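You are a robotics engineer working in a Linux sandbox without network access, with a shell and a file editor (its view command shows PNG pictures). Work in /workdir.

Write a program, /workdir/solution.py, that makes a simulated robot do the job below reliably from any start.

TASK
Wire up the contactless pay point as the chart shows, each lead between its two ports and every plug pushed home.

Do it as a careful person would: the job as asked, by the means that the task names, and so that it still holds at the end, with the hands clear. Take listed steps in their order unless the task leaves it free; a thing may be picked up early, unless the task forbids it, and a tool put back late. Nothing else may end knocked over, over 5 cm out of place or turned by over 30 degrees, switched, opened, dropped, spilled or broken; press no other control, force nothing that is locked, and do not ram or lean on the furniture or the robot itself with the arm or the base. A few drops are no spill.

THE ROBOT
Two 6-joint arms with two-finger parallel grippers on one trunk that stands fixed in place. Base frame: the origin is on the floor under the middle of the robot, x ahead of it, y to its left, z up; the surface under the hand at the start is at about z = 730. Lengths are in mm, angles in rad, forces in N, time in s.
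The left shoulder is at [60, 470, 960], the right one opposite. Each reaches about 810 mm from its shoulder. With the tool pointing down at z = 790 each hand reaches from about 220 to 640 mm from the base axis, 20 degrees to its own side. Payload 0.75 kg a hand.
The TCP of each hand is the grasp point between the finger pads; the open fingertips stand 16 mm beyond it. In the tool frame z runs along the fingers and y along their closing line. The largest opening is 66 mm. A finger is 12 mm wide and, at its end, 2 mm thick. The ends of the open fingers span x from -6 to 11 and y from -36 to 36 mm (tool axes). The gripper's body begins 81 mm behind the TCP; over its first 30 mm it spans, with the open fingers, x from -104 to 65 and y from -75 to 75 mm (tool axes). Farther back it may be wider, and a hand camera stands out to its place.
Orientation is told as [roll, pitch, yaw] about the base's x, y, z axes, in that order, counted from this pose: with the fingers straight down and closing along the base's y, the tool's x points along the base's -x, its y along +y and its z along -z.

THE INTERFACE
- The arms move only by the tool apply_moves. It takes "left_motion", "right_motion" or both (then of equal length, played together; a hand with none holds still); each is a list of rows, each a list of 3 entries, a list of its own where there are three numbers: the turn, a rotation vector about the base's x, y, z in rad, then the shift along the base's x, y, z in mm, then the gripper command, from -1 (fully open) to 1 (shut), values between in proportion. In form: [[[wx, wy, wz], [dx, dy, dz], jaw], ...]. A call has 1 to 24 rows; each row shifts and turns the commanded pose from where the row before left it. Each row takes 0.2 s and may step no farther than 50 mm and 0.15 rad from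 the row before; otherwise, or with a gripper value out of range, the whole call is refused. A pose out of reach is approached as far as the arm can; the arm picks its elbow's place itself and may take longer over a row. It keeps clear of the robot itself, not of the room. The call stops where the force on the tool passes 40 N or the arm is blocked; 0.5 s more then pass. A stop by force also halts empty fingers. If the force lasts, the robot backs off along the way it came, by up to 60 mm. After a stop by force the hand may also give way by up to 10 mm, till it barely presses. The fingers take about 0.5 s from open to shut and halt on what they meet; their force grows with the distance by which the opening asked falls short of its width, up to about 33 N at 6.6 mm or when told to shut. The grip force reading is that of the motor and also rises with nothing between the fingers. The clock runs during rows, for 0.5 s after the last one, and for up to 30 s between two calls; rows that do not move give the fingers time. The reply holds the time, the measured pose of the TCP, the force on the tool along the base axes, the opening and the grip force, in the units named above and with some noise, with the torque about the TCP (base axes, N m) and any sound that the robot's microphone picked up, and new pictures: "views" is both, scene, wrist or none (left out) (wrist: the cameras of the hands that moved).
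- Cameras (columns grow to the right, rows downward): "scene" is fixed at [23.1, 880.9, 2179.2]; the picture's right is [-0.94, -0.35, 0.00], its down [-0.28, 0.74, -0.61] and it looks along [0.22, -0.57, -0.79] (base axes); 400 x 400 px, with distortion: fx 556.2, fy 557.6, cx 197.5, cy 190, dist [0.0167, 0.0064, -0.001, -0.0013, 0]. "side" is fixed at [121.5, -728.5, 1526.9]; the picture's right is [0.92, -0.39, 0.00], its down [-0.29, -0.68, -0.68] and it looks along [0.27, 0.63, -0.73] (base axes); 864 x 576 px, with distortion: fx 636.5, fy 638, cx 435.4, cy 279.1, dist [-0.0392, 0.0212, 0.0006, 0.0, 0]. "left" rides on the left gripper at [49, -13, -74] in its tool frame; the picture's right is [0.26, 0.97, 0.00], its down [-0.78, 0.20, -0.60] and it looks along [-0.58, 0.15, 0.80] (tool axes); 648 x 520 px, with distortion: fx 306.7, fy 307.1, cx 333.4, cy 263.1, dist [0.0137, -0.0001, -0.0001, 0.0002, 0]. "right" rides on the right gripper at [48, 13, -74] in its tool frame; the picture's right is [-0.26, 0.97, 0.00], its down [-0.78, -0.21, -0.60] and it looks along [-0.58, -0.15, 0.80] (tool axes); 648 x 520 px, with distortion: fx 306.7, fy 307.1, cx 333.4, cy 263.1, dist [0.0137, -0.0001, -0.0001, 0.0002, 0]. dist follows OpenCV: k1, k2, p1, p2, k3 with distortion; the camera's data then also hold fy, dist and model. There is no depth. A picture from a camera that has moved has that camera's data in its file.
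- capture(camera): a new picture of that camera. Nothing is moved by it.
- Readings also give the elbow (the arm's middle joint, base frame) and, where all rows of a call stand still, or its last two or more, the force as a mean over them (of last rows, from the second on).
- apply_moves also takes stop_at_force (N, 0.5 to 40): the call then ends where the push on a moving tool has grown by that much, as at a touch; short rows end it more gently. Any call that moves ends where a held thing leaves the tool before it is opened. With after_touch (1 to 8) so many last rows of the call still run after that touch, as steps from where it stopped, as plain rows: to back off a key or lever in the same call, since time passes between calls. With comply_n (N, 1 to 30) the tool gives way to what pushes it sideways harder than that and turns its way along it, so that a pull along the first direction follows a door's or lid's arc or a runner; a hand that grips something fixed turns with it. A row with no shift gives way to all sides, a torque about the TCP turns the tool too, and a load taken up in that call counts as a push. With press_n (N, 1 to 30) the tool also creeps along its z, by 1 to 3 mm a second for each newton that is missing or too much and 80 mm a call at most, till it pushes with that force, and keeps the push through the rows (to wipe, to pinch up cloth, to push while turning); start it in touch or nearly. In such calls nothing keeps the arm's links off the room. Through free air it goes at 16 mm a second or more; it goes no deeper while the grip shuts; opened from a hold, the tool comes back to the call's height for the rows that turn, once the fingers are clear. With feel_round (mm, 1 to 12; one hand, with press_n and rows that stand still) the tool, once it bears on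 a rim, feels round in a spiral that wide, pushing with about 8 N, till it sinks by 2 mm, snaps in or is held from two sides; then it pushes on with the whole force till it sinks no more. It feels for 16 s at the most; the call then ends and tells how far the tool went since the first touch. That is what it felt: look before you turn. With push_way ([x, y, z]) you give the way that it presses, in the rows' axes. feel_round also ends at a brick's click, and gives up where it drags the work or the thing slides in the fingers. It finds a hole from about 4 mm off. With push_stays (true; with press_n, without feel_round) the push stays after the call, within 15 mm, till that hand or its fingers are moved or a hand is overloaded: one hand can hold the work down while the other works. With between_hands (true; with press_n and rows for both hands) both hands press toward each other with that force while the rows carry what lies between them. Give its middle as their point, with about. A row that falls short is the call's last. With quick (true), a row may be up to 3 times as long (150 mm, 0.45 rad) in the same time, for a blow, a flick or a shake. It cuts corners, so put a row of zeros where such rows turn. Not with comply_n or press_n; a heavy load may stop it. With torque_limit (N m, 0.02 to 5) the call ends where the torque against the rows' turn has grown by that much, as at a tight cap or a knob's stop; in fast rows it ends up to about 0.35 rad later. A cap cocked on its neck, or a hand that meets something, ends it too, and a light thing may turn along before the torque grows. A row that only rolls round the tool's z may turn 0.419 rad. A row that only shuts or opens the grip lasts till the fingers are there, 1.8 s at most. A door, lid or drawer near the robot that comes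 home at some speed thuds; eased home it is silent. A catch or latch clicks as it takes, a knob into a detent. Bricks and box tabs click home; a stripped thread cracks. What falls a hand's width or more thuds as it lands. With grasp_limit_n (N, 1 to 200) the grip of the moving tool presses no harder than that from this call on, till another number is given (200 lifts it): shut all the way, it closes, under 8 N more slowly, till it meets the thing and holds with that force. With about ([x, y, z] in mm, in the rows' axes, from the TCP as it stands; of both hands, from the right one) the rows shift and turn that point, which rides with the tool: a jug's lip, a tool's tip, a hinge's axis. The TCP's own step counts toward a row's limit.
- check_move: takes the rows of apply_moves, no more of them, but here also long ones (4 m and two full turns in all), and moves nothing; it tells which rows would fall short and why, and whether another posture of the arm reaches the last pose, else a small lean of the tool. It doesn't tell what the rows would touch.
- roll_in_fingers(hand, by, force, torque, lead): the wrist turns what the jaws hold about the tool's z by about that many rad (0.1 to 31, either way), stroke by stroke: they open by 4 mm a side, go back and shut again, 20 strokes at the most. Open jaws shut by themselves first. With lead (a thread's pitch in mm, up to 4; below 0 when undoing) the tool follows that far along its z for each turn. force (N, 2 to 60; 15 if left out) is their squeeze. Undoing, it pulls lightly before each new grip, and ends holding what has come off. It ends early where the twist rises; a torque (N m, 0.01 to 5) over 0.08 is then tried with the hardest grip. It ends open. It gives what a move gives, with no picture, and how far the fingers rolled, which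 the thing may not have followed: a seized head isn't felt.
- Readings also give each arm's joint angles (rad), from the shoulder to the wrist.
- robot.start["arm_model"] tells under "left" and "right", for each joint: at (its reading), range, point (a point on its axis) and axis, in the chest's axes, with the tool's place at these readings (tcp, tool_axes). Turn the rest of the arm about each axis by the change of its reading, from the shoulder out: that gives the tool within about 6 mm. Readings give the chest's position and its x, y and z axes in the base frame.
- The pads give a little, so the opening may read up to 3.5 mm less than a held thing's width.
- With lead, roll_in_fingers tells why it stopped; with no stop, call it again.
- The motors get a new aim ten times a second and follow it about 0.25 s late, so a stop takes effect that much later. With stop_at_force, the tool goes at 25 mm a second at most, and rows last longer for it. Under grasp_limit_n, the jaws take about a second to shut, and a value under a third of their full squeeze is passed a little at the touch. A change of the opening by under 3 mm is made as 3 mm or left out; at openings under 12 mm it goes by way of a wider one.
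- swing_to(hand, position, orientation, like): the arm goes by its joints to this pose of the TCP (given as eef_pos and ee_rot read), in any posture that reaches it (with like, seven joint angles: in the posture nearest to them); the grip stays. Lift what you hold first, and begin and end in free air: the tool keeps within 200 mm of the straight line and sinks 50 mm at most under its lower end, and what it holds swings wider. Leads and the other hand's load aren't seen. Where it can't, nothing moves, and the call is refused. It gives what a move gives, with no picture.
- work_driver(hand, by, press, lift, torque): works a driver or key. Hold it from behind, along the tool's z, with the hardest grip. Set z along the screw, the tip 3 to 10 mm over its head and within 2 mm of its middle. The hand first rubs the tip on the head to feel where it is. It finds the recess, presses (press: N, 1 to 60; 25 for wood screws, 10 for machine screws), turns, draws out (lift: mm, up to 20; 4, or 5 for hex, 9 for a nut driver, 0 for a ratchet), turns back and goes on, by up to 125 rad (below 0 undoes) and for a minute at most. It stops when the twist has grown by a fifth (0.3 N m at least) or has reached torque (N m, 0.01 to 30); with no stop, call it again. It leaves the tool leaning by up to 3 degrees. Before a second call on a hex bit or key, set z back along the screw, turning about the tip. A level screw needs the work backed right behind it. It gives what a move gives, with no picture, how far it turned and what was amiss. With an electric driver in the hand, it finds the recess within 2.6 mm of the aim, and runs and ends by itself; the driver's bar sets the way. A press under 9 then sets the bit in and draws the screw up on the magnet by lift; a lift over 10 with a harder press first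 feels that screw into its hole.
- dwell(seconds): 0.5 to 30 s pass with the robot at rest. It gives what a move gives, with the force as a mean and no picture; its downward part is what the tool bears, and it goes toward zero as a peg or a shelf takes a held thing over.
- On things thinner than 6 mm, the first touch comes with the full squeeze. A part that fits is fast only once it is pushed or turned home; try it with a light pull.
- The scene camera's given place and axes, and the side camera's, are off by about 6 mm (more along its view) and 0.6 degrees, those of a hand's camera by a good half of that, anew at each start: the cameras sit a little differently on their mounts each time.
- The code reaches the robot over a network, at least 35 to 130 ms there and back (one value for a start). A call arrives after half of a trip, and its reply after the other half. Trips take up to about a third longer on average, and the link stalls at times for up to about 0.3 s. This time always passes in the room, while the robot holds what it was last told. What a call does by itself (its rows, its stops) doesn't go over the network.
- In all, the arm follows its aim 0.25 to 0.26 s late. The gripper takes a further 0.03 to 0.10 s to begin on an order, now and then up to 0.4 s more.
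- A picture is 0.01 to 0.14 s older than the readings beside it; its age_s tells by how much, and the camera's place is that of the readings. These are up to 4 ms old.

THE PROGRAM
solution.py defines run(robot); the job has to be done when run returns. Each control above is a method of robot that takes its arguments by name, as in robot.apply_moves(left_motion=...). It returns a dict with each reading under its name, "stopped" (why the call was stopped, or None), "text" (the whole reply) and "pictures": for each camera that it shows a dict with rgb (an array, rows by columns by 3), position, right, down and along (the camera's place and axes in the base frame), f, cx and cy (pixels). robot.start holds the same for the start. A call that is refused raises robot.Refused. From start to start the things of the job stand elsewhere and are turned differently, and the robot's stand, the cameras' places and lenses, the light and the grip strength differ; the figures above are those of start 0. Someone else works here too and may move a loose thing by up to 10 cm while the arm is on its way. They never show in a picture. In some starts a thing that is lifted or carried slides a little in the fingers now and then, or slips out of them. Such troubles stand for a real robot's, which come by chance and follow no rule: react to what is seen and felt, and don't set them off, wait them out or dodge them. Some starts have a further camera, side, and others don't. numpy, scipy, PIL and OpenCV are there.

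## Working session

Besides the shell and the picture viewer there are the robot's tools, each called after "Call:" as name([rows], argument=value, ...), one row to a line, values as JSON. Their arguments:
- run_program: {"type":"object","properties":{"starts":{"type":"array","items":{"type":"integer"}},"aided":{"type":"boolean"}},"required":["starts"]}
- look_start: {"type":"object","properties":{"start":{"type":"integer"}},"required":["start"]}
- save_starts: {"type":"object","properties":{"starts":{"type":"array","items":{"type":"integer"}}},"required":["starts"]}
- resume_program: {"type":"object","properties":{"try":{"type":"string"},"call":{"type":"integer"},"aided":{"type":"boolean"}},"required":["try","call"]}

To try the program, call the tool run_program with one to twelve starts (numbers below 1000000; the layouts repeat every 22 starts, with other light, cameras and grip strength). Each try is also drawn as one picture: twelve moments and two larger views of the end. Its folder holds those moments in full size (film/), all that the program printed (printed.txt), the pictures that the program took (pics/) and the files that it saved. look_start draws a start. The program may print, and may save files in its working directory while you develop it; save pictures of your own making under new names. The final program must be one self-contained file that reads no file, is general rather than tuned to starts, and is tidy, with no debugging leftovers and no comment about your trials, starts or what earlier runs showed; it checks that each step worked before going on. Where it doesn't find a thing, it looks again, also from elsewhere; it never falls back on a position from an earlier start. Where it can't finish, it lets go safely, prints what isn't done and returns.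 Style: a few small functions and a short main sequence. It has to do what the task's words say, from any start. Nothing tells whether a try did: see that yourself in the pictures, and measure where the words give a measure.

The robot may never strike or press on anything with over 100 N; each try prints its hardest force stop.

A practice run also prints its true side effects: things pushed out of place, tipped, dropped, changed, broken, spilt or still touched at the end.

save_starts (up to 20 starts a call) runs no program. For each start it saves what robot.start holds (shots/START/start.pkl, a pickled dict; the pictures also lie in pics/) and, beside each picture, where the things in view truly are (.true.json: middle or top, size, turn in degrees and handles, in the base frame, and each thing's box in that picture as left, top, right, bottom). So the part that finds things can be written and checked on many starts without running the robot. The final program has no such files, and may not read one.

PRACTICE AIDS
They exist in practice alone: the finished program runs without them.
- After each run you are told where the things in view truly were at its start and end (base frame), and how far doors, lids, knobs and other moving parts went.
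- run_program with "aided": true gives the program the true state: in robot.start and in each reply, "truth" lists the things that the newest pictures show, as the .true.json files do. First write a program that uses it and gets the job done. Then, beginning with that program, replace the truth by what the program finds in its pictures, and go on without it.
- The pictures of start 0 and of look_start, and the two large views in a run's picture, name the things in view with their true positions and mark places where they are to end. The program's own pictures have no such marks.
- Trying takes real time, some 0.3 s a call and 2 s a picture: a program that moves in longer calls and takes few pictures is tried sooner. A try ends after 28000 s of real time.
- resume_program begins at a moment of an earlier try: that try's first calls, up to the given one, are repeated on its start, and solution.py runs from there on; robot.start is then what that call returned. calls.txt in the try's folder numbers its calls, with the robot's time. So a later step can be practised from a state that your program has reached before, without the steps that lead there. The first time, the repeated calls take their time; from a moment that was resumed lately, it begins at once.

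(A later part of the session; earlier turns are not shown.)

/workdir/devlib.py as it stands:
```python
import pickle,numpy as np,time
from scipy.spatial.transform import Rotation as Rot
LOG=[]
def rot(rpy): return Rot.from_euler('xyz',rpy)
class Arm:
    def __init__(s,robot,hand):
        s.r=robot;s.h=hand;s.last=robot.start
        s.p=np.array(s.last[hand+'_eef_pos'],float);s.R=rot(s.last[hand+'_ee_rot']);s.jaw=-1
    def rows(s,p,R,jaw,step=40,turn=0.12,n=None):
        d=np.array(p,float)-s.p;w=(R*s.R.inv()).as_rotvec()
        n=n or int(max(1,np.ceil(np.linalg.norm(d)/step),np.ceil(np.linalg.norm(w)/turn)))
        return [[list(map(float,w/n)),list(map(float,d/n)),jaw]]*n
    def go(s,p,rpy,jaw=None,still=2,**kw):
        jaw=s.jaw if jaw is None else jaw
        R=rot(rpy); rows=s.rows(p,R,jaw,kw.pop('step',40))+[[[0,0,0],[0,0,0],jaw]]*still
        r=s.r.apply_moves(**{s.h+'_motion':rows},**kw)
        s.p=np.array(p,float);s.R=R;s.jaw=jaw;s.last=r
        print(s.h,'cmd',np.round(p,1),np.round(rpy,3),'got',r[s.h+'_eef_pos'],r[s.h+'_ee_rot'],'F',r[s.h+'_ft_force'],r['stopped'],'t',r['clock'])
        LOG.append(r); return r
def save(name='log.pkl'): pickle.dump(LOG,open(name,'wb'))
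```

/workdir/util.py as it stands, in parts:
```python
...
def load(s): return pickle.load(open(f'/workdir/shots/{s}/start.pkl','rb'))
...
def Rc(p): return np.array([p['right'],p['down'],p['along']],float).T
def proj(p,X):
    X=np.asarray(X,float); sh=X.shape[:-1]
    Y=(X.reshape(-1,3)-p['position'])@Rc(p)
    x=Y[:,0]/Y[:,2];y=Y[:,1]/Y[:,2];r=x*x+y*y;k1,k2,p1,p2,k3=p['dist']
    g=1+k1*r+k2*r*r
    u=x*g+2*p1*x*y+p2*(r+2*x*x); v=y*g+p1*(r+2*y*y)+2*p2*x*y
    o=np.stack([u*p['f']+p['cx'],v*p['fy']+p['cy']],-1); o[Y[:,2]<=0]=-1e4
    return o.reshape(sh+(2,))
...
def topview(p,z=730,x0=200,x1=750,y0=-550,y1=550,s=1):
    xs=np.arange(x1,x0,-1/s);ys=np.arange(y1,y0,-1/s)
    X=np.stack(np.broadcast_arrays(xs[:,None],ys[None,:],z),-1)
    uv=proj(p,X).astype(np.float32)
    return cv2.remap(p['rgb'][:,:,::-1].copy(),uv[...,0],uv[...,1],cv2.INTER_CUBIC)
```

```bash
cd /workdir; ls runs/003_start0 runs/003_start0/pics | head -70; cut -c1-900 runs/003_start0/printed.txt | grep -v '^truth' | head -70; head -c 1500 runs/003_start0/calls.txt
```

```text
runs/003_start0:
calls.txt
film
film.png
log.pkl
pics
printed.txt
solution.py

runs/003_start0/pics:
000_left.json
000_left.png
000_right.json
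000_right.png
000_scene.json
000_scene.png
000_side.json
000_side.png
001_left.json
001_left.png
002_left.json
002_left.png
003_left.json
003_left.png
005_left.json
005_left.png
007_left.json
007_left.png
008_left.json
008_left.png
010_left.json
010_left.png
012_left.json
012_left.png
014_right.json
014_right.png
015_right.json
015_right.png
016_right.json
016_right.png
018_right.json
018_right.png
020_right.json
020_right.png
022_right.json
022_right.png
023_right.json
023_right.png
025_right.json
025_right.png
027_right.json
027_right.png
028_right.json
028_right.png
/workdir/runs/003_start0 True ['Refused', 'start']
left cmd [380 230 900] [ 0.  -0.5  0. ] got [378.0, 230.0, 899.2] [0.007, -0.488, -0.01] F [4.2, -5.3, -1.2] None t 2.4
clock: 2.4
left_eef_pos: [378.0, 230.0, 899.2]
left_ee_rot: [0.007, -0.488, -0.01]
left_ft_force: [4.2, -5.3, -1.2]
left_mean force: [4.74, -5.11, -2.14]
left_ft_torque: [0.12, 0.11, 0.13]
left_opening: 66.0
left_grasp_force: 0.1
left_joint angles: [0.82, 0.093, 0.0, 2.114, -0.583, 0.677, 1.223]
left_elbow: [118.9, 407.0, 1253.1]
right_eef_pos: [344.8, -235.4, 1070.6]
right_ee_rot: [-0.009, 0.012, 0.003]
right_ft_force: [1.1, 0.7, 0.7]
right_mean force: [1.29, 1.45, 1.35]
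right_ft_torque: [-0.12, 0.06, -0.02]
right_opening: 66.0
right_grasp_force: 0.0
right_joint angles: [0.689, 0.042, 0.0, 1.485, 0.0, 1.63, 0.684]
right_elbow: [116.1, -424.0, 1257.0]
left joints allow a turn about the tool's z of: [4.189, -1.745]
chest position: [0.1, -0.1, 959.9]
chest axes: [[1.0, 0.0, 0.0], [0.0, 1.0, 0.0], [0.0, 0.0, 1.0]]
{'stopped': <class 'NoneType'>, 'text': <class 'str'>, 'clock': <class 'float'>, 'left_eef_pos': <class 'list'>, 'left_ee_rot': <class 'list'>, 'left_ft_force': <class 'list'>, 'left_mean force': <class 'list'>, 'left_ft_torque': <class 'list'>, 'left_opening': <class 'float'>, 'left_grasp_force': <class 'float'>, 'left_joint angles': <class 'list'>, 'left_elbow': <class 'list'>, 'right_eef_pos': <class 'list'>, 'right_ee_rot': <class 'list'>, 'right_ft_force': <class 'list'>, 'right_mean force': <class 'list'>, 'right_ft_torque': <class 'list'>, 'right_opening': <class 'float'>, 'right_grasp_force': <class 'float'>, 'right_joint angles': <class 'list'>, 'right_elbow': <class 'list'>, "left joints allow a turn about the tool's z of": <class 'list'>, 'chest position': <class 'list'>, 'chest axes': <class 'list'>, 'truth': <class 'list'>, 'pictures': <class 'dict'>}
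left cmd [430 235 830] [ 0.  -0.5  0. ] got [425.4, 238.4, 834.0] [0.0, -0.496, -0.007] F [-4.2, 3.3, 2.0] None t 4.0
left cmd [490 235 790] [ 0.  -0.5  0. ] got [484.9, 238.2, 792.9] [-0.002, -0.494, -0.004] F [-4.6, 2.6, 2.3] None t 5.4
left cmd [490 235 790] [ 0.  -0.8  0. ] got [489.6, 235.3, 796.3] [-0.018, -0.801, 0.0] F [1.7, -0.5, 3.2] None t 6.9
left cmd [430 235 830] [ 0.  -0.5  0. ] got [427.2, 236.0, 827.6] [-0.003, -0.492, -0.012] F [4.1, -4.8, -4.5] None t 8.5
left cmd [430  95 830] [ 0.  -0.5  0. ] got [426.6, 98.6, 830.8] [-0.005, -0.501, -0.009] F [-5.1, 6.4, 0.8] None t 10.3
left cmd [490  95 790] [ 0.  -0.5  0. ] got [486.5, 100.8, 790.6] [-0.002, -0.497, -0.005] F [-5.0, 6.1, 2.1] None t 11.7
left cmd [490  95 790] [ 0.  -0.8  0. ] got [488.9, 95.9, 794.5] [-0.013, -0.803, -0.003] F [1.5, -0.7, 3.0] None t 13.2
left cmd [430  95 830] [ 0.  -0.5  0. ] got [426.4, 99.4, 820.7] [0.014, -0.49, -0.014] F [2.5, -2.8, -4.3] None t 14.8
left cmd [380 300 950] [ 0.  -0.3  0. ] got [379.3, 299.2, 950.8] [-0.007, -0.296, -0.005] F [4.8, -3.4, -1.4] None t 17.2
right cmd [ 380 -230  900] [ 0.  -0.5  0. ] got [378.9, -230.9, 905.5] [0.005, -0.504, -0.003] F [0.5, 0.8, 3.6] None t 19.1
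right cmd [ 430 -105  830] [ 0.  -0.5  0. ] got [427.7, -109.3, 829.4] [-0.004, -0.499, 0.005] F [-4.8, -6.8, 2.0] None t 20.9
right cmd [ 490 -105  790] [ 0.  -0.5  0. ] got [486.2, -112.2, 787.4] [-0.009, -0.496, 0.0] F [-5.9, -6.5, 3.4] None t 22.3
right cmd [ 490 -105  790] [ 0.  -0.8  0. ] got [489.6, -106.9, 790.7] [0.002, -0.803, 0.009] F [2.1, 2.4, 1.9] None t 23.9
right cmd [ 430 -105  830] [ 0.  -0.5  0. ] got [427.3, -107.9, 819.6] [-0.014, -0.497, 0.011] F [5.6, 7.5, -5.2] None t 25.5
right cmd [ 430 -290  830] [ 0.  -0.5  0. ] got [426.8, -291.4, 825.9] [-0.003, -0.494, 0.0] F [5.5, 4.5, -3.2] None t 27.4
right cmd [ 490 -290  790] [ 0.  -0.5  0. ] got [483.4, -293.7, 789.8] [-0.001, -0.497, 0.003] F [-5.4, -2.4, 2.9] None t 28.8
right cmd [ 490 -290  790] [ 0.  -0.8  0. ] got [489.0, -290.8, 793.3] [0.01, -0.803, 0.0] F [1.5, 1.1, 3.1] None t 30.4
right cmd [ 430 -290  830] [ 0.  -0.5  0. ] got [427.7, -292.0, 825.4] [-0.001, -0.494, 0.002] F [5.8, 2.4, -5.3] None t 32.0
right cmd [ 430 -415  830] [ 0.  -0.5  0. ] got [426.8, -415.3, 828.3] [0.001, -0.489, 0.0] F [5.9, 1.9, -3.7] None t 33.8
right cmd [ 490 -415  790] [ 0.  -0.5  0. ] got [481.4, -415.6, 790.5] [0.005, -0.492, 0.0] F [-5.5, -0.9, 3.7] None t 35.1
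right cmd [ 490 -415  790] [ 0.  -0.8  0. ] got [487.2, -414.8, 793.5] [0.009, -0.525, -0.002] F [0.1, 1.7, 1.2] None t 36.0
right cmd [ 430 -415  830] [ 0.  -0.5  0. ] got [421.7, -416.3, 824.5] [0.009, -0.204, -0.003] F [0.4, -0.1, -5.5] None t 37.7
{'stopped': None, 'text': 'right hand would fall short: row 1 (row 1: joint 2 at its end (1 is at the shoulder); short by 106.0 mm and 0.0 rad; no clear posture reaches the last pose from here)', 'right hand would fall short': 'row 1 (row 1: joint 2 at its end (1 is at the shoulder); short by 106.0 mm and 0.0 rad; no clear posture reaches the last pose from here)', 'truth': [{'name': 'green lead', 'centre': [362.0, 215.0, 732.0], 'corners': [[292.0, 208.0, 732.0], [415.0, 118.0, 735.0], [473.0, 219.0, 734.0], [347.0, 283.0, 732.0]], 'top_z': 735.0}, {'name': 'green plug', 'centre': [491.0, 208.0, 734.0], 'size': [14.0, 9.0, 46.0], 'yaw': -120.0, 'tilt': 90, 'foot_top_z': [730.0, 739.0]}, {'name': 'green plug', 'centre': [435.0, 107.0, 735.0], 'size': [17.0, 10.0, 49.0], 'yaw': -120.0, 'tilt': 90, 'foot_top_z': [730.0, 740.0]}, {'name': 'grey lead', 'centre': [316.0, 12.0, 732.0], 'corner
1 2.4 s apply_moves
2 4.0 s apply_moves
3 5.4 s apply_moves
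4 6.9 s apply_moves
5 8.5 s apply_moves
6 10.3 s apply_moves
7 11.7 s apply_moves
8 13.2 s apply_moves
9 14.8 s apply_moves
10 17.2 s apply_moves
11 19.1 s apply_moves
12 20.9 s apply_moves
13 22.3 s apply_moves
14 23.9 s apply_moves
15 25.5 s apply_moves
16 27.4 s apply_moves
17 28.8 s apply_moves
18 30.4 s apply_moves
19 32.0 s apply_moves
20 33.8 s apply_moves
21 35.1 s apply_moves
22 36.0 s apply_moves
23 37.7 s apply_moves
24 37.8 s check_move
```

View /workdir/runs/003_start0/film.png

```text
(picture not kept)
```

```bash
cd /workdir; cat >> util.py <<'E'
def grid(ims,cols,name='tmp/m1.png',sc=1,labels=None):
    out=[]
    for i,im in enumerate(ims):
        im=cv2.resize(np.ascontiguousarray(im),None,fx=sc,fy=sc,interpolation=cv2.INTER_AREA if sc<1 else cv2.INTER_CUBIC) if sc!=1 else np.ascontiguousarray(im).copy()
        if im.ndim==2: im=cv2.cvtColor(im,cv2.COLOR_GRAY2BGR)
        if labels is not None: cv2.putText(im,str(labels[i]),(4,16),0,0.5,(0,255,255),1,cv2.LINE_AA)
        out.append(im)
    h=max(o.shape[0] for o in out);w=max(o.shape[1] for o in out)
    out=[np.pad(o,((0,h-o.shape[0]),(0,w-o.shape[1]),(0,0))) for o in out]
    while len(out)%cols: out.append(out[0]*0)
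    cv2.imwrite('/workdir/'+name,np.vstack([np.hstack(out[i:i+cols]) for i in range(0,len(out),cols)]))
def up(p): return p['rgb'][::-1,::-1,::-1]
E
python3 - <<'E'
from util import *
L=pickle.load(open('runs/003_start0/log.pkl','rb'))
ps=[(i,p) for i,r in enumerate(L) for p in r['pictures'].values()]
sel=[2,3,6,11,12,13,15,16,19]
grid([up(p) for i,p in ps if i in sel],3,labels=[i for i,p in ps if i in sel])
E
```

```text
(no output)
```

View /workdir/tmp/m1.png

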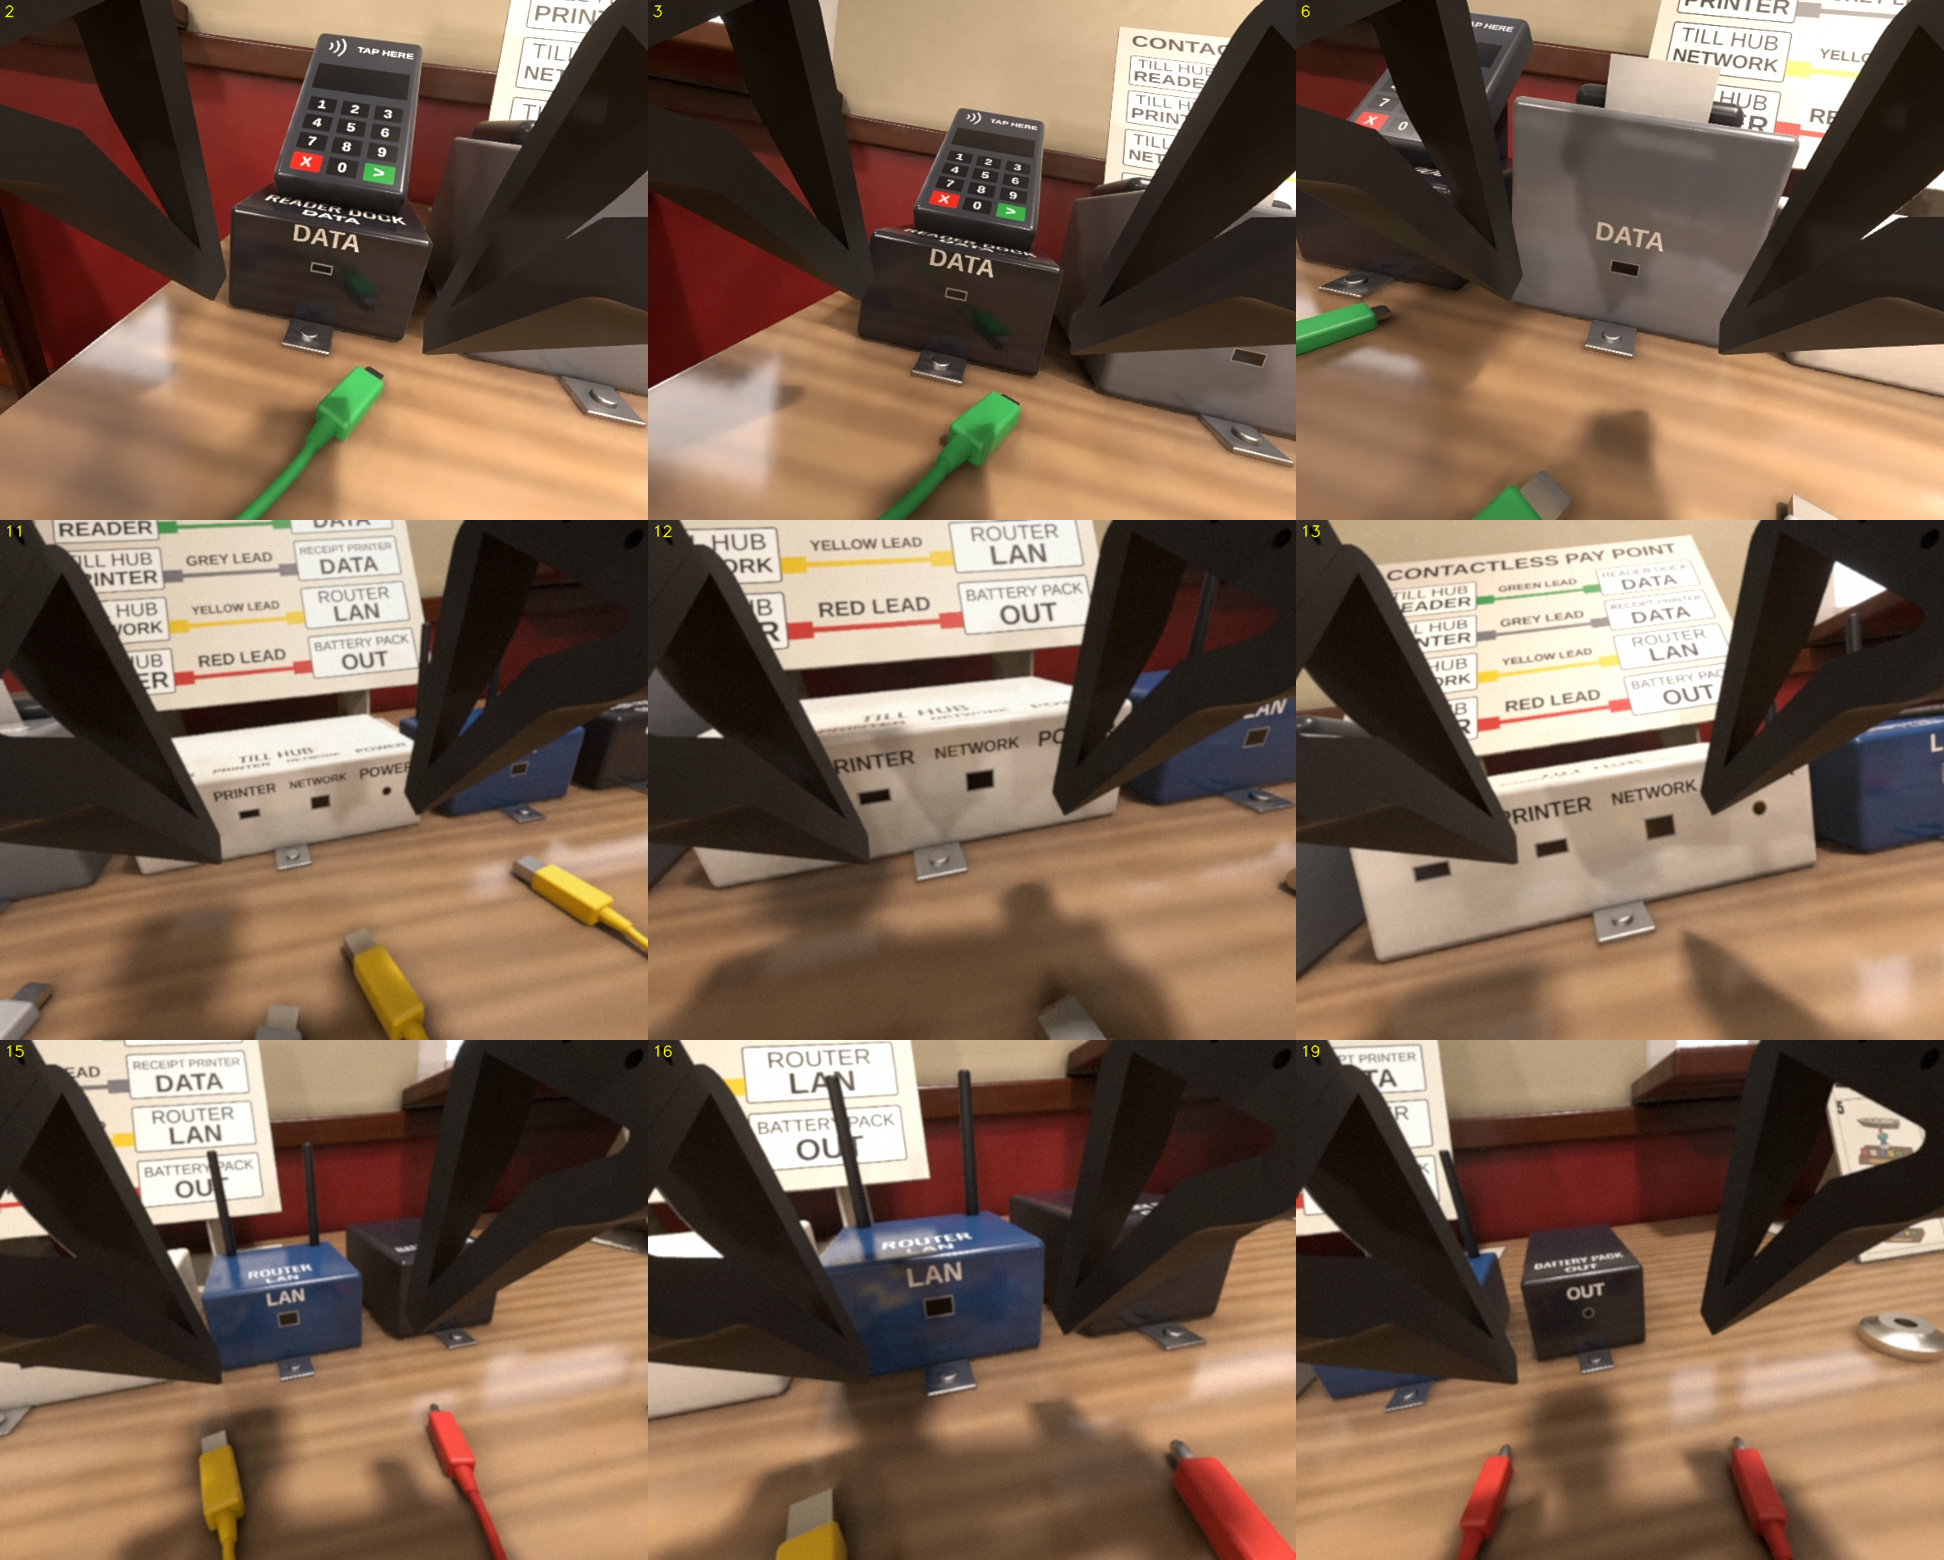

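```bash
cd /workdir; cat >> util.py <<'E'
def planeview(p,o,u,v,w,h,s=1):
    a=np.arange(int(w*s))/s;b=np.arange(int(h*s))/s
    X=np.array(o,float)+a[None,:,None]*np.array(u,float)+b[:,None,None]*np.array(v,float)
    uv=proj(p,X).astype(np.float32)
    return cv2.remap(p['rgb'][:,:,::-1].copy(),uv[...,0],uv[...,1],cv2.INTER_CUBIC)
E
python3 - <<'E'
from util import *
ims=[];lab=[]
for s in range(40):
    d=load(s); p=d['pictures']['side']
    if p['position'][2]<1600: continue
    im=topview(p,z=730,x0=500,x1=620,y0=-500,y1=480,s=0.9); ims.append(im);lab.append(s)
    cv2.line(im,(0,63),(900,63),(255,255,0),1)
grid(ims,2,labels=lab)
E
```

```text
(no output)
```

View /workdir/tmp/m1.png

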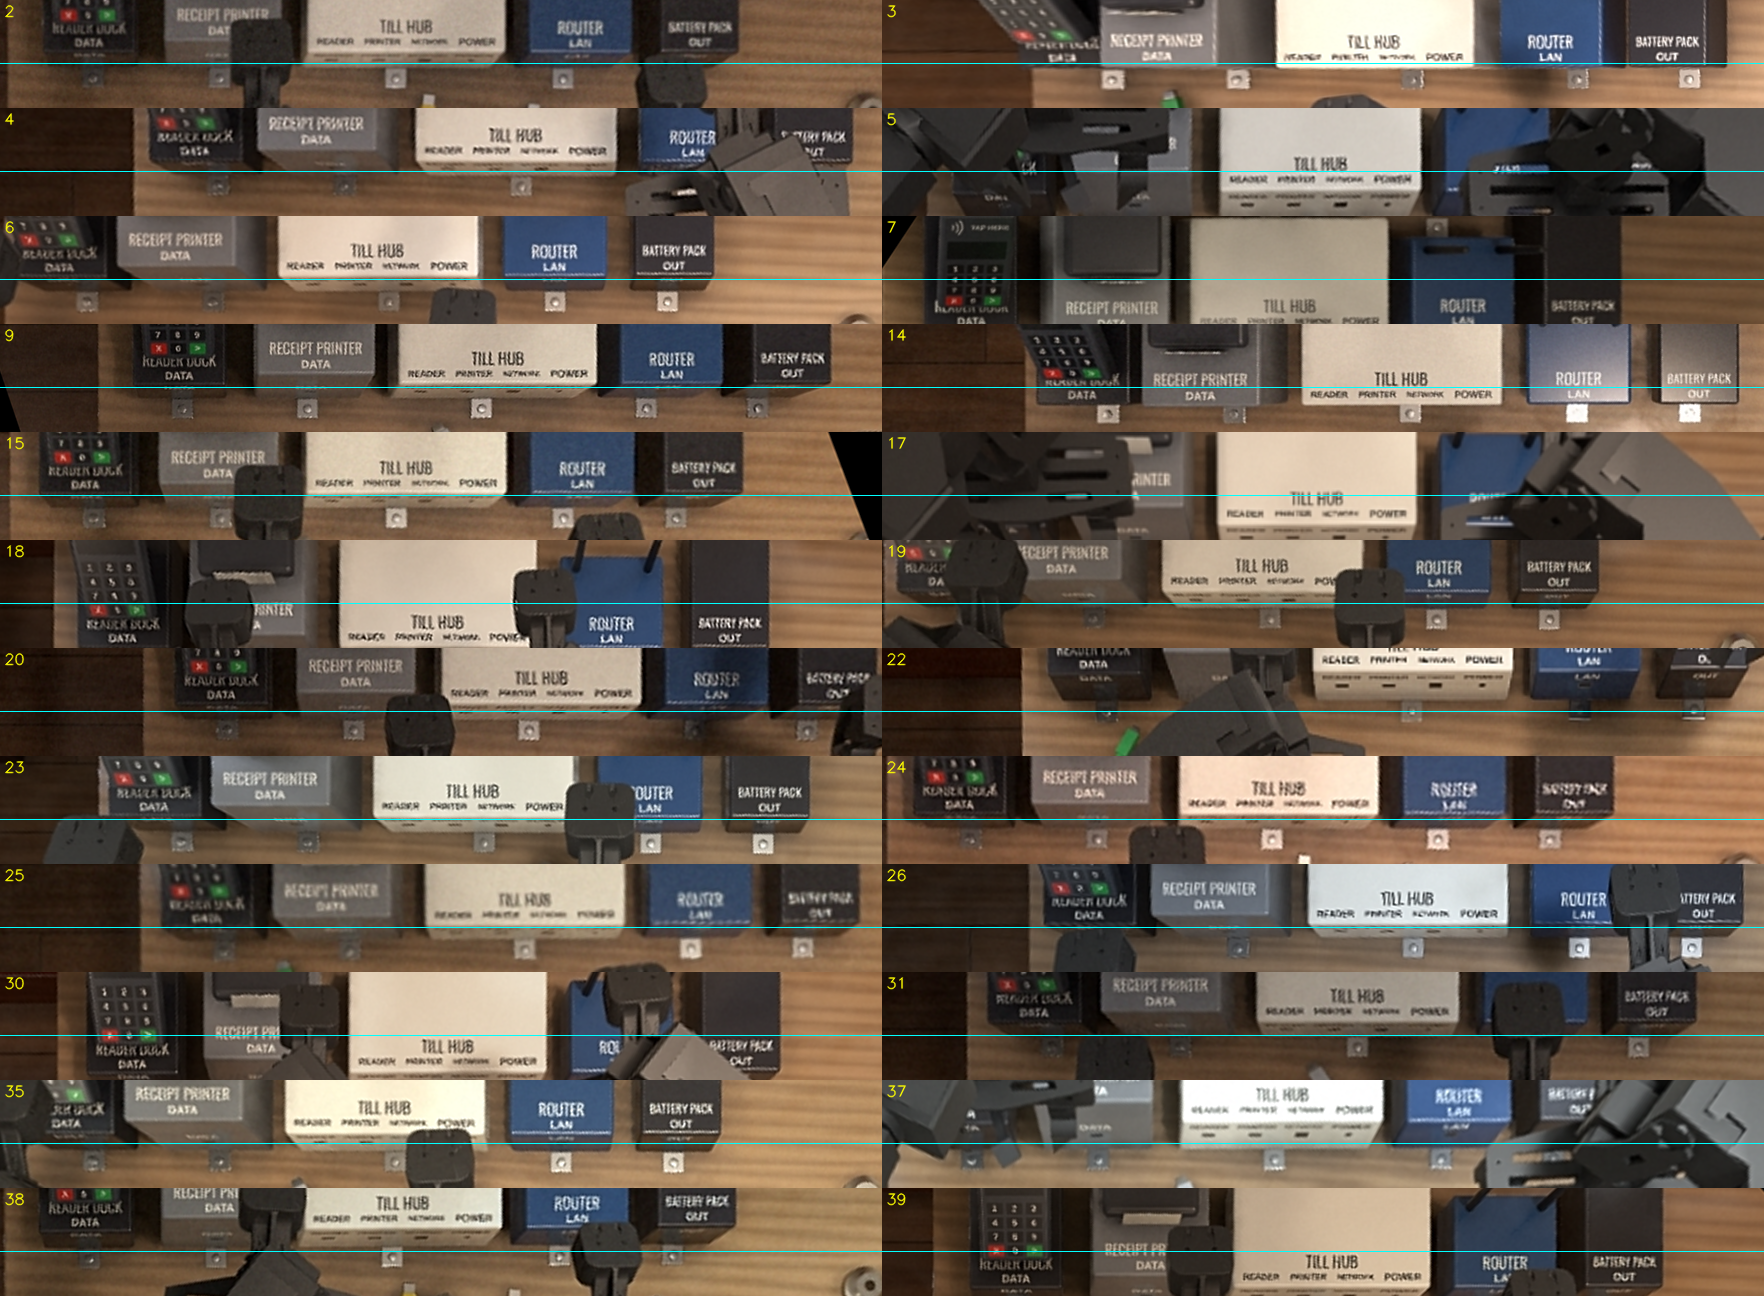

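```bash
cd /workdir; cat > ba0.py <<'E'
from util import *
from scipy.optimize import least_squares
L=pickle.load(open('runs/003_start0/log.pkl','rb'))
P={i:p for i,r in enumerate(L) for p in r['pictures'].values()}
Y=dict(d=336,p=195,h=0,r=-185,b=-309)
obs={2:{'dTL':(232,208),'dTR':(432,240),'dBR':(409,340),'dBL':(229,304),'dP':(321,268),'dS':(309,335),'pS':(603,398),'g2':(349,402)},
3:{'dTL':(224,233),'dTR':(414,266),'dBR':(389,376),'dBL':(210,338),'dP':(308,294),'pP':(600,357),'dS':(291,364),'pS':(599,436),'g2':(337,426)},
6:{'pTL':(219,98),'pTR':(502,140),'pP':(328,268),'pS':(315,335),'dS':(60,281)},
11:{'hBL':(143,355),'hBR':(420,305),'h1':(249,294),'h2':(320,282),'h3':(387,271),'rP':(519,249),'hS':(293,335),'rS':(525,292),'y1':(388,463),'y2':(570,371)},
12:{'hBL':(67,367),'h1':(227,276),'h2':(331,260),'rP':(607,217),'hS':(291,339),'rS':(610,277)},
13:{'hBL':(83,441),'hBR':(519,343),'h0':(136,351),'h1':(255,328),'h2':(364,307),'h3':(463,288),'hS':(328,398)},
15:{'rTR':(362,230),'rBR':(361,305),'rTL':(203,252),'rP':(289,279),'rS':(296,327),'bS':(454,296),'y2':(221,448),'r1':(452,402)},
16:{'rTR':(395,203),'rBR':(392,305),'rP':(291,266),'rS':(302,335),'bS':(523,292)},
19:{'bTL':(227,238),'bTR':(348,227),'bBR':(348,303),'bBL':(240,320),'bP':(292,273),'bS':(301,319),'rS':(112,356),'r1':(194,450),'r2':(457,439)}}
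plugs=dict(g2=(491,208,736),y1=(428,-131,739),y2=(451,-244,739),r1=(444,-354,739),r2=(419,-468,739))
names=['x0','y0','ph','sp','sx']+[k+a for k in 'dphrb' for a in 'wh']
x0=[548,-103,30,50,13,100,50,120,90,208,52,104,52,80,52]
def pt(n,m):
    if n in plugs: return np.array(plugs[n],float)
    k=n[0];o=np.array([m['x0'],m['y0']+Y[k],730.]);t=n[1:]
    if t=='P': return o+[0,0,m['ph']]
    if t=='S': return o+[-m['sx'],0,3]
    if t in '0123': return o+[0,(1.5-int(t))*m['sp'],m['ph']]
    return o+[0,m[k+'w']/2*(1 if t[1]=='L' else -1),m[k+'h']*(t[0]=='T')]
def cam(p,e):
    R=Rot.from_rotvec(e[:3]).as_matrix()@Rc(p); q=dict(p);q['position']=p['position']+e[3:];q['right'],q['down'],q['along']=R.T;return q
def f(x):
    m=dict(zip(names,x));r=[]
    for j,(i,o) in enumerate(obs.items()):
        e=x[len(names)+6*j:][:6];q=cam(P[i],e)
        for n,uv in o.items(): r+=list((proj(q,pt(n,m))-(np.array([647,519])-uv))/(3 if n in plugs else 1))
        r+=list(e/[.1,.1,.1,15,15,15])
    r+=list((x[:len(names)]-x0)/20)
    return np.array(r)
s=least_squares(f,np.r_[x0,np.zeros(6*len(obs))],loss='soft_l1',x_scale='jac')
m=dict(zip(names,s.x));print({k:round(float(v),1) for k,v in m.items()},np.abs(s.fun).max(),s.fun.std())
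C={}
for j,i in enumerate(obs):
    e=s.x[len(names)+6*j:][:6];print(i,np.round(np.degrees(e[:3]),1),np.round(e[3:],1));C[i]=cam(P[i],e)
pickle.dump((m,C),open('tmp/ba0.pkl','wb'))
ims=[]
for i,k,w in((2,'d',130),(6,'p',130),(16,'r',130),(19,'b',130)):
    ims.append(planeview(C[i],[m['x0'],m['y0']+Y[k]+w/2,730+70],[0,-1,0],[0,0,-1],w,80,5))
ims+= [planeview(C[13],[m['x0'],m['y0']+a,730+70],[0,-1,0],[0,0,-1],130,80,5) for a in (115,15)]
for im in ims:
    for a in range(0,650,50): cv2.line(im,(a+25,0),(a+25,8),(0,255,255))
    for a in range(0,400,50): cv2.line(im,(0,a),(8,a),(0,255,255))
grid(ims,2)
E
python3 ba0.py
```

```text
{'x0': 543.0, 'y0': -105.8, 'ph': 34.7, 'sp': 50.2, 'sx': 13.9, 'dw': 98.1, 'dh': 59.2, 'pw': 63.5, 'hw': 208.1, 'hh': 52.0, 'rw': 106.4, 'rh': 61.6, 'bw': 83.8, 'bh': 65.9} 100.39890674812375 9.293310600689841
2 [-0.1 -0.5 -3.4] [-3.5 -5.3  1.6]
3 [ 1.1  2.6 -3.2] [-10.4  -6.4   1.3]
6 [18.9  1.8 19.2] [ 79.4 -33.7 -63. ]
11 [-2.6 -1.5  1.6] [ 2.3 -0.3 -1.8]
12 [-2.6  2.9  1.4] [7.8 0.1 7. ]
13 [-2.3  1.4  1.1] [7.3 1.5 7. ]
15 [-3.5  1.   0.3] [8.4 7.1 2.7]
16 [-1.7  1.9  2.4] [ 3.5 -2.3  6.6]
19 [-4.6  0.8  0.2] [-0.7 12.1  1.4]
```

View /workdir/tmp/m1.png

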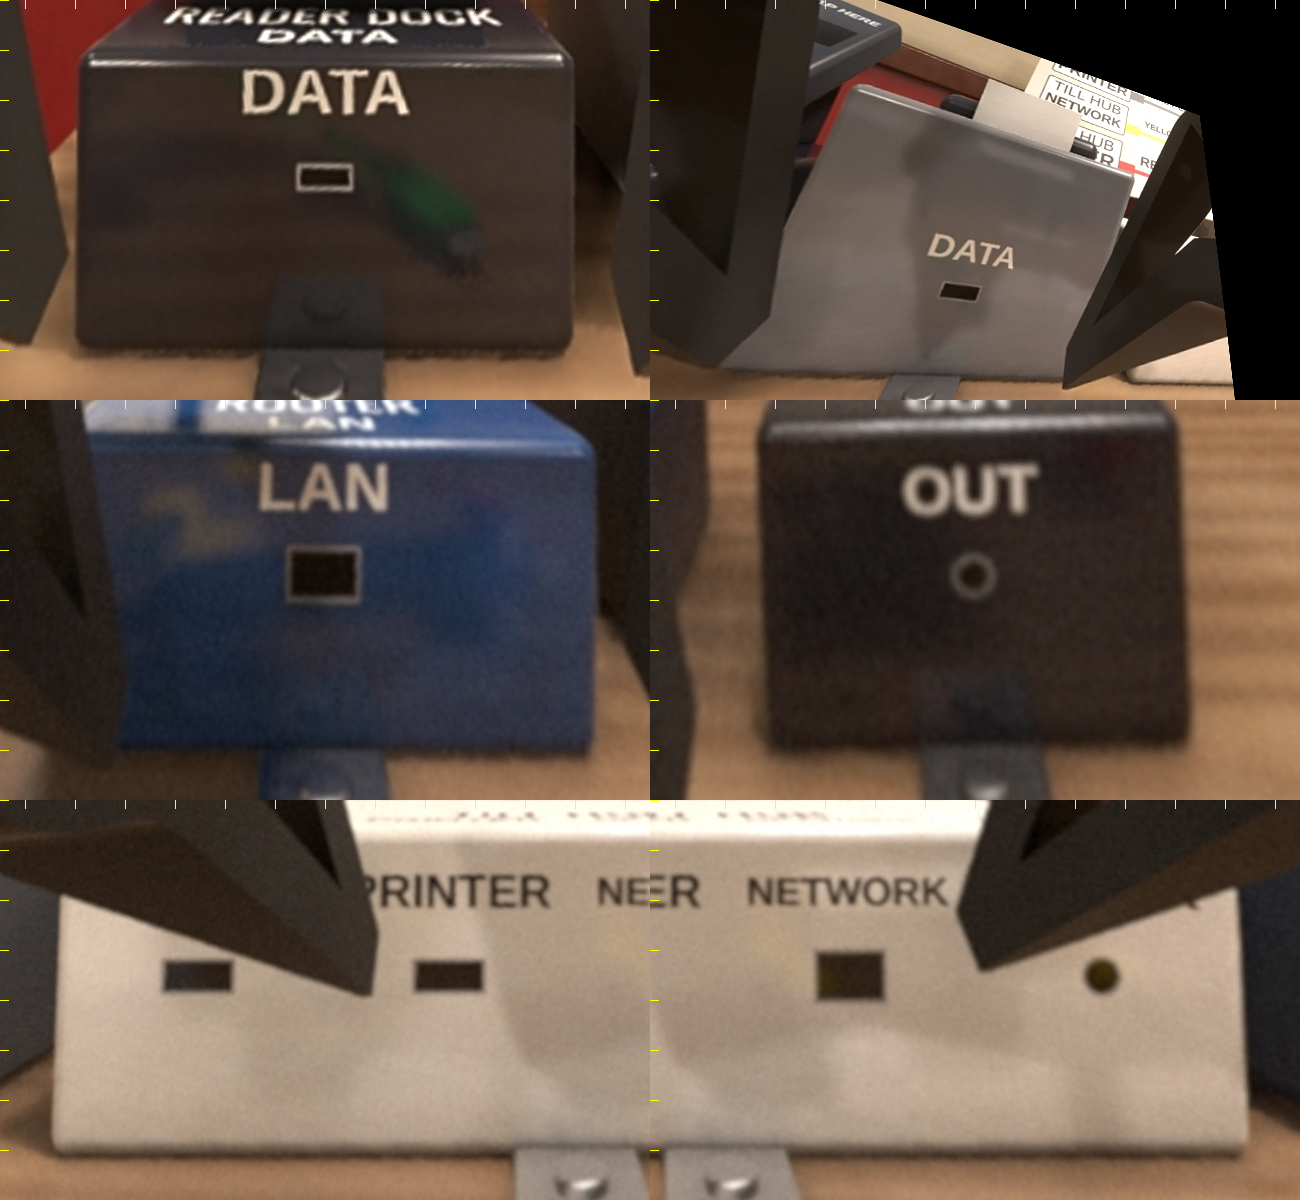

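```bash
cd /workdir; cat > kin.py <<'E'
from util import *
from scipy.optimize import least_squares
R0=np.diag([-1.,1,-1])
IDX=[0,1,3,4,5,6]
def fk(m,q,full=False):
    R=np.eye(3);t=np.zeros(3);ax=[];pt=[]
    for k,i in enumerate(IDX):
        a=np.array(m['axis'][i]);a=a/np.linalg.norm(a);p=np.array(m['point'][i])
        ax.append(R@a);pt.append(R@p+t+[0,0,960])
        Q=Rot.from_rotvec(a*(q[k]-m['at'][i])).as_matrix()
        t=R@(p-Q@p)+t;R=R@Q
    P=R@np.array(m['tcp'])+t+[0,0,960];O=R@np.array(m['tool_axes']).T
    if full: return P,O,np.array(ax),np.array(pt)
    return P,O
def jac(m,q):
    P,O,ax,pt=fk(m,q,True)
    return np.r_[np.cross(ax,P-pt).T,ax.T]
def ik(m,p,rpy,q0):
    Rt=Rot.from_euler('xyz',rpy).as_matrix()@R0
    lo,hi=np.array(m['range'])[IDX].T
    q=np.array(q0,float)
    for _ in range(60):
        P,O=fk(m,q);e=np.r_[p-P,200*Rot.from_matrix(Rt@O.T).as_rotvec()]
        if np.abs(e).max()<.01:break
        J=jac(m,q);J[3:]*=200
        d=np.linalg.solve(J.T@J+25*np.eye(6),J.T@e);q=np.clip(q+np.clip(d,-.3,.3),lo,hi)
    return q,np.linalg.norm(e)
if __name__=='__main__':
    m=load(0)['arm_model']['left']
    L=pickle.load(open('runs/003_start0/log.pkl','rb'))
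    for r in L[:4]:
        q=np.array(r['left_joint angles'])[IDX];print(fk(m,q)[0],r['left_eef_pos'])
    for x,z in((525,765),(460,765),(480,737),(400,737),(320,737)):
      for pitch in (0,-.3,-.5,-.7):
        q=np.array(m['at'])[IDX];o=[]
        for y in range(150,-260,-10):
            q,e=ik(m,np.array([x,y,z]),[0,pitch,0],q)
            if e>1:break
            last=(y,q.copy())
        q=np.array(m['at'])[IDX]
        for y in (200,300,400,450):
            q,e=ik(m,np.array([x,y,z]),[0,pitch,0],q);o.append(np.round(q[3:5],2).tolist())
        print(x,z,pitch,'ymin',last[0],np.round(last[1],2),o)
E
python3 kin.py
```

```text
[377.65912247 230.63522963 898.40874619] [378.0, 230.0, 899.2]
[425.5949841  237.65763517 834.4015388 ] [425.4, 238.4, 834.0]
[485.07410637 237.83248802 793.49742284] [484.9, 238.2, 792.9]
[489.4322259  235.40826148 795.96480268] [489.6, 235.3, 796.3]
525 765 0 ymin 100 [0.67 1.17 0.59 0.   1.38 0.67] [[0.0, 1.1], [0.0, 0.96], [0.0, 0.89], [0.0, 0.88]]
525 765 -0.3 ymin 40 [ 0.81  1.16  0.63 -0.24  1.14  0.89] [[-0.26, 0.69], [-0.23, 0.53], [-0.12, 0.44], [-0.04, 0.42]]
525 765 -0.5 ymin 10 [ 0.89  1.18  0.65 -0.45  1.03  1.08] [[-0.66, 0.48], [-0.76, 0.3], [-0.67, 0.14], [-0.27, 0.1]]
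525 765 -0.7 ymin -10 [ 0.96  1.2   0.69 -0.71  0.94  1.3 ] [[-1.33, 0.43], [-1.86, 0.31], [-2.59, 0.25], [-2.98, 0.24]]
460 765 0 ymin 30 [0.83 1.18 0.58 0.   1.39 0.83] [[0.0, 0.93], [0.0, 0.8], [0.0, 0.74], [0.0, 0.72]]
460 765 -0.3 ymin -20 [ 0.96  1.21  0.54 -0.26  1.23  1.03] [[-0.34, 0.57], [-0.34, 0.41], [-0.2, 0.3], [-0.06, 0.27]]
460 765 -0.5 ymin -40 [ 1.03  1.21  0.59 -0.48  1.11  1.2 ] [[-0.86, 0.43], [-1.18, 0.26], [-1.79, 0.11], [-2.58, 0.06]]
460 765 -0.7 ymin -50 [ 1.09  1.21  0.68 -0.73  1.02  1.41] [[-1.51, 0.47], [-2.08, 0.4], [-2.71, 0.4], [-3.02, 0.4]]
480 737 0 ymin 50 [0.79 1.22 0.58 0.   1.34 0.78] [[0.0, 0.92], [0.0, 0.79], [0.0, 0.72], [0.0, 0.7]]
480 737 -0.3 ymin 10 [ 0.91  1.17  0.71 -0.27  1.08  1.01] [[-0.35, 0.55], [-0.35, 0.38], [-0.21, 0.27], [-0.07, 0.24]]
480 737 -0.5 ymin -10 [ 0.98  1.17  0.77 -0.5   0.97  1.22] [[-0.9, 0.4], [-1.3, 0.23], [-2.11, 0.12], [-2.81, 0.09]]
480 737 -0.7 ymin -30 [ 1.04  1.22  0.75 -0.77  0.93  1.44] [[-1.59, 0.45], [-2.18, 0.41], [-2.77, 0.42], [-3.04, 0.43]]
400 737 0 ymin -10 [0.95 1.18 0.67 0.   1.29 0.95] [[0.0, 0.74], [0.0, 0.61], [0.0, 0.53], [0.0, 0.52]]
400 737 -0.3 ymin -50 [ 1.08  1.22  0.63 -0.29  1.17  1.17] [[-0.5, 0.44], [-0.65, 0.26], [-0.71, 0.11], [-0.35, 0.06]]
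400 737 -0.5 ymin -60 [ 1.14  1.2   0.72 -0.52  1.06  1.36] [[-1.18, 0.39], [-1.83, 0.29], [-2.64, 0.28], [-3.0, 0.29]]
400 737 -0.7 ymin -60 [ 1.19  1.18  0.84 -0.79  0.99  1.6 ] [[-1.7, 0.54], [-2.26, 0.55], [-2.79, 0.64], [-3.04, 0.66]]
320 737 0 ymin -60 [1.11 1.19 0.64 0.   1.31 1.11] [[0.0, 0.6], [0.0, 0.45], [0.0, 0.36], [0.0, 0.34]]
320 737 -0.3 ymin -80 [ 1.22  1.18  0.7  -0.31  1.17  1.33] [[-0.69, 0.38], [-1.18, 0.21], [-2.34, 0.14], [-2.93, 0.14]]
320 737 -0.5 ymin -90 [ 1.29  1.2   0.72 -0.53  1.13  1.49] [[-1.32, 0.44], [-2.01, 0.39], [-2.72, 0.48], [-3.03, 0.52]]
320 737 -0.7 ymin -90 [ 1.34  1.2   0.79 -0.78  1.11  1.69] [[-1.66, 0.62], [-2.19, 0.67], [-2.74, 0.88], [-3.02, 0.97]]
```

```bash
cd /workdir; python3 -c "
from PIL import ImageFont,features; print(features.check('freetype2'), ImageFont.load_default(40).getname())"
cat devlib.py > solution.py; cat >> solution.py <<'E'
def run(robot):
    import random
    random.seed(1)
    LOG.append(robot.start)
    red=[t for t in robot.start['truth'] if t['name']=='red plug']
    import os
    s=int(os.getcwd().split('start')[-1].split('_')[0])%22
    x0,y0={0:(543,-106),2:(545,42),17:(480,-5)}[s]
    L=Arm(robot,'left');R=Arm(robot,'right')
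    for A,sg in((L,1),(R,-1)):
        A.go([330,sg*260,930],[0,-0.3,0],views='wrist')
    for A,sg in((L,1),(R,-1)):
        A.go([330,sg*120,900],[0,-0.5,0],views='wrist')
        for y in [y0+a for a in (336,195,75,25,-25,-75,-185,-309)][::-sg]:
            if y*sg<10: continue
            pit=-0.65 if abs(y)<100 else -0.5 if abs(y)<200 else -0.25
            A.go([x0-150,y,850],[0,pit*.8,0],views='wrist',jaw=-1)
            A.go([x0-110,y,800],[0,pit,random.uniform(-.3,.3)*(abs(y)>100)],views='wrist')
            A.go([x0-70,y,800],[0,pit,0],views='wrist')
            A.go([x0-50,y,780],[0,pit,0],views='wrist',jaw=0.5)
            A.go([x0-110,y,830],[0,pit,0],views='wrist',jaw=-1)
        A.go([380,sg*300,950],[0,-0.2,0],views='wrist')
    save()
E
```

```text
True ('Aileron', 'Regular')
```

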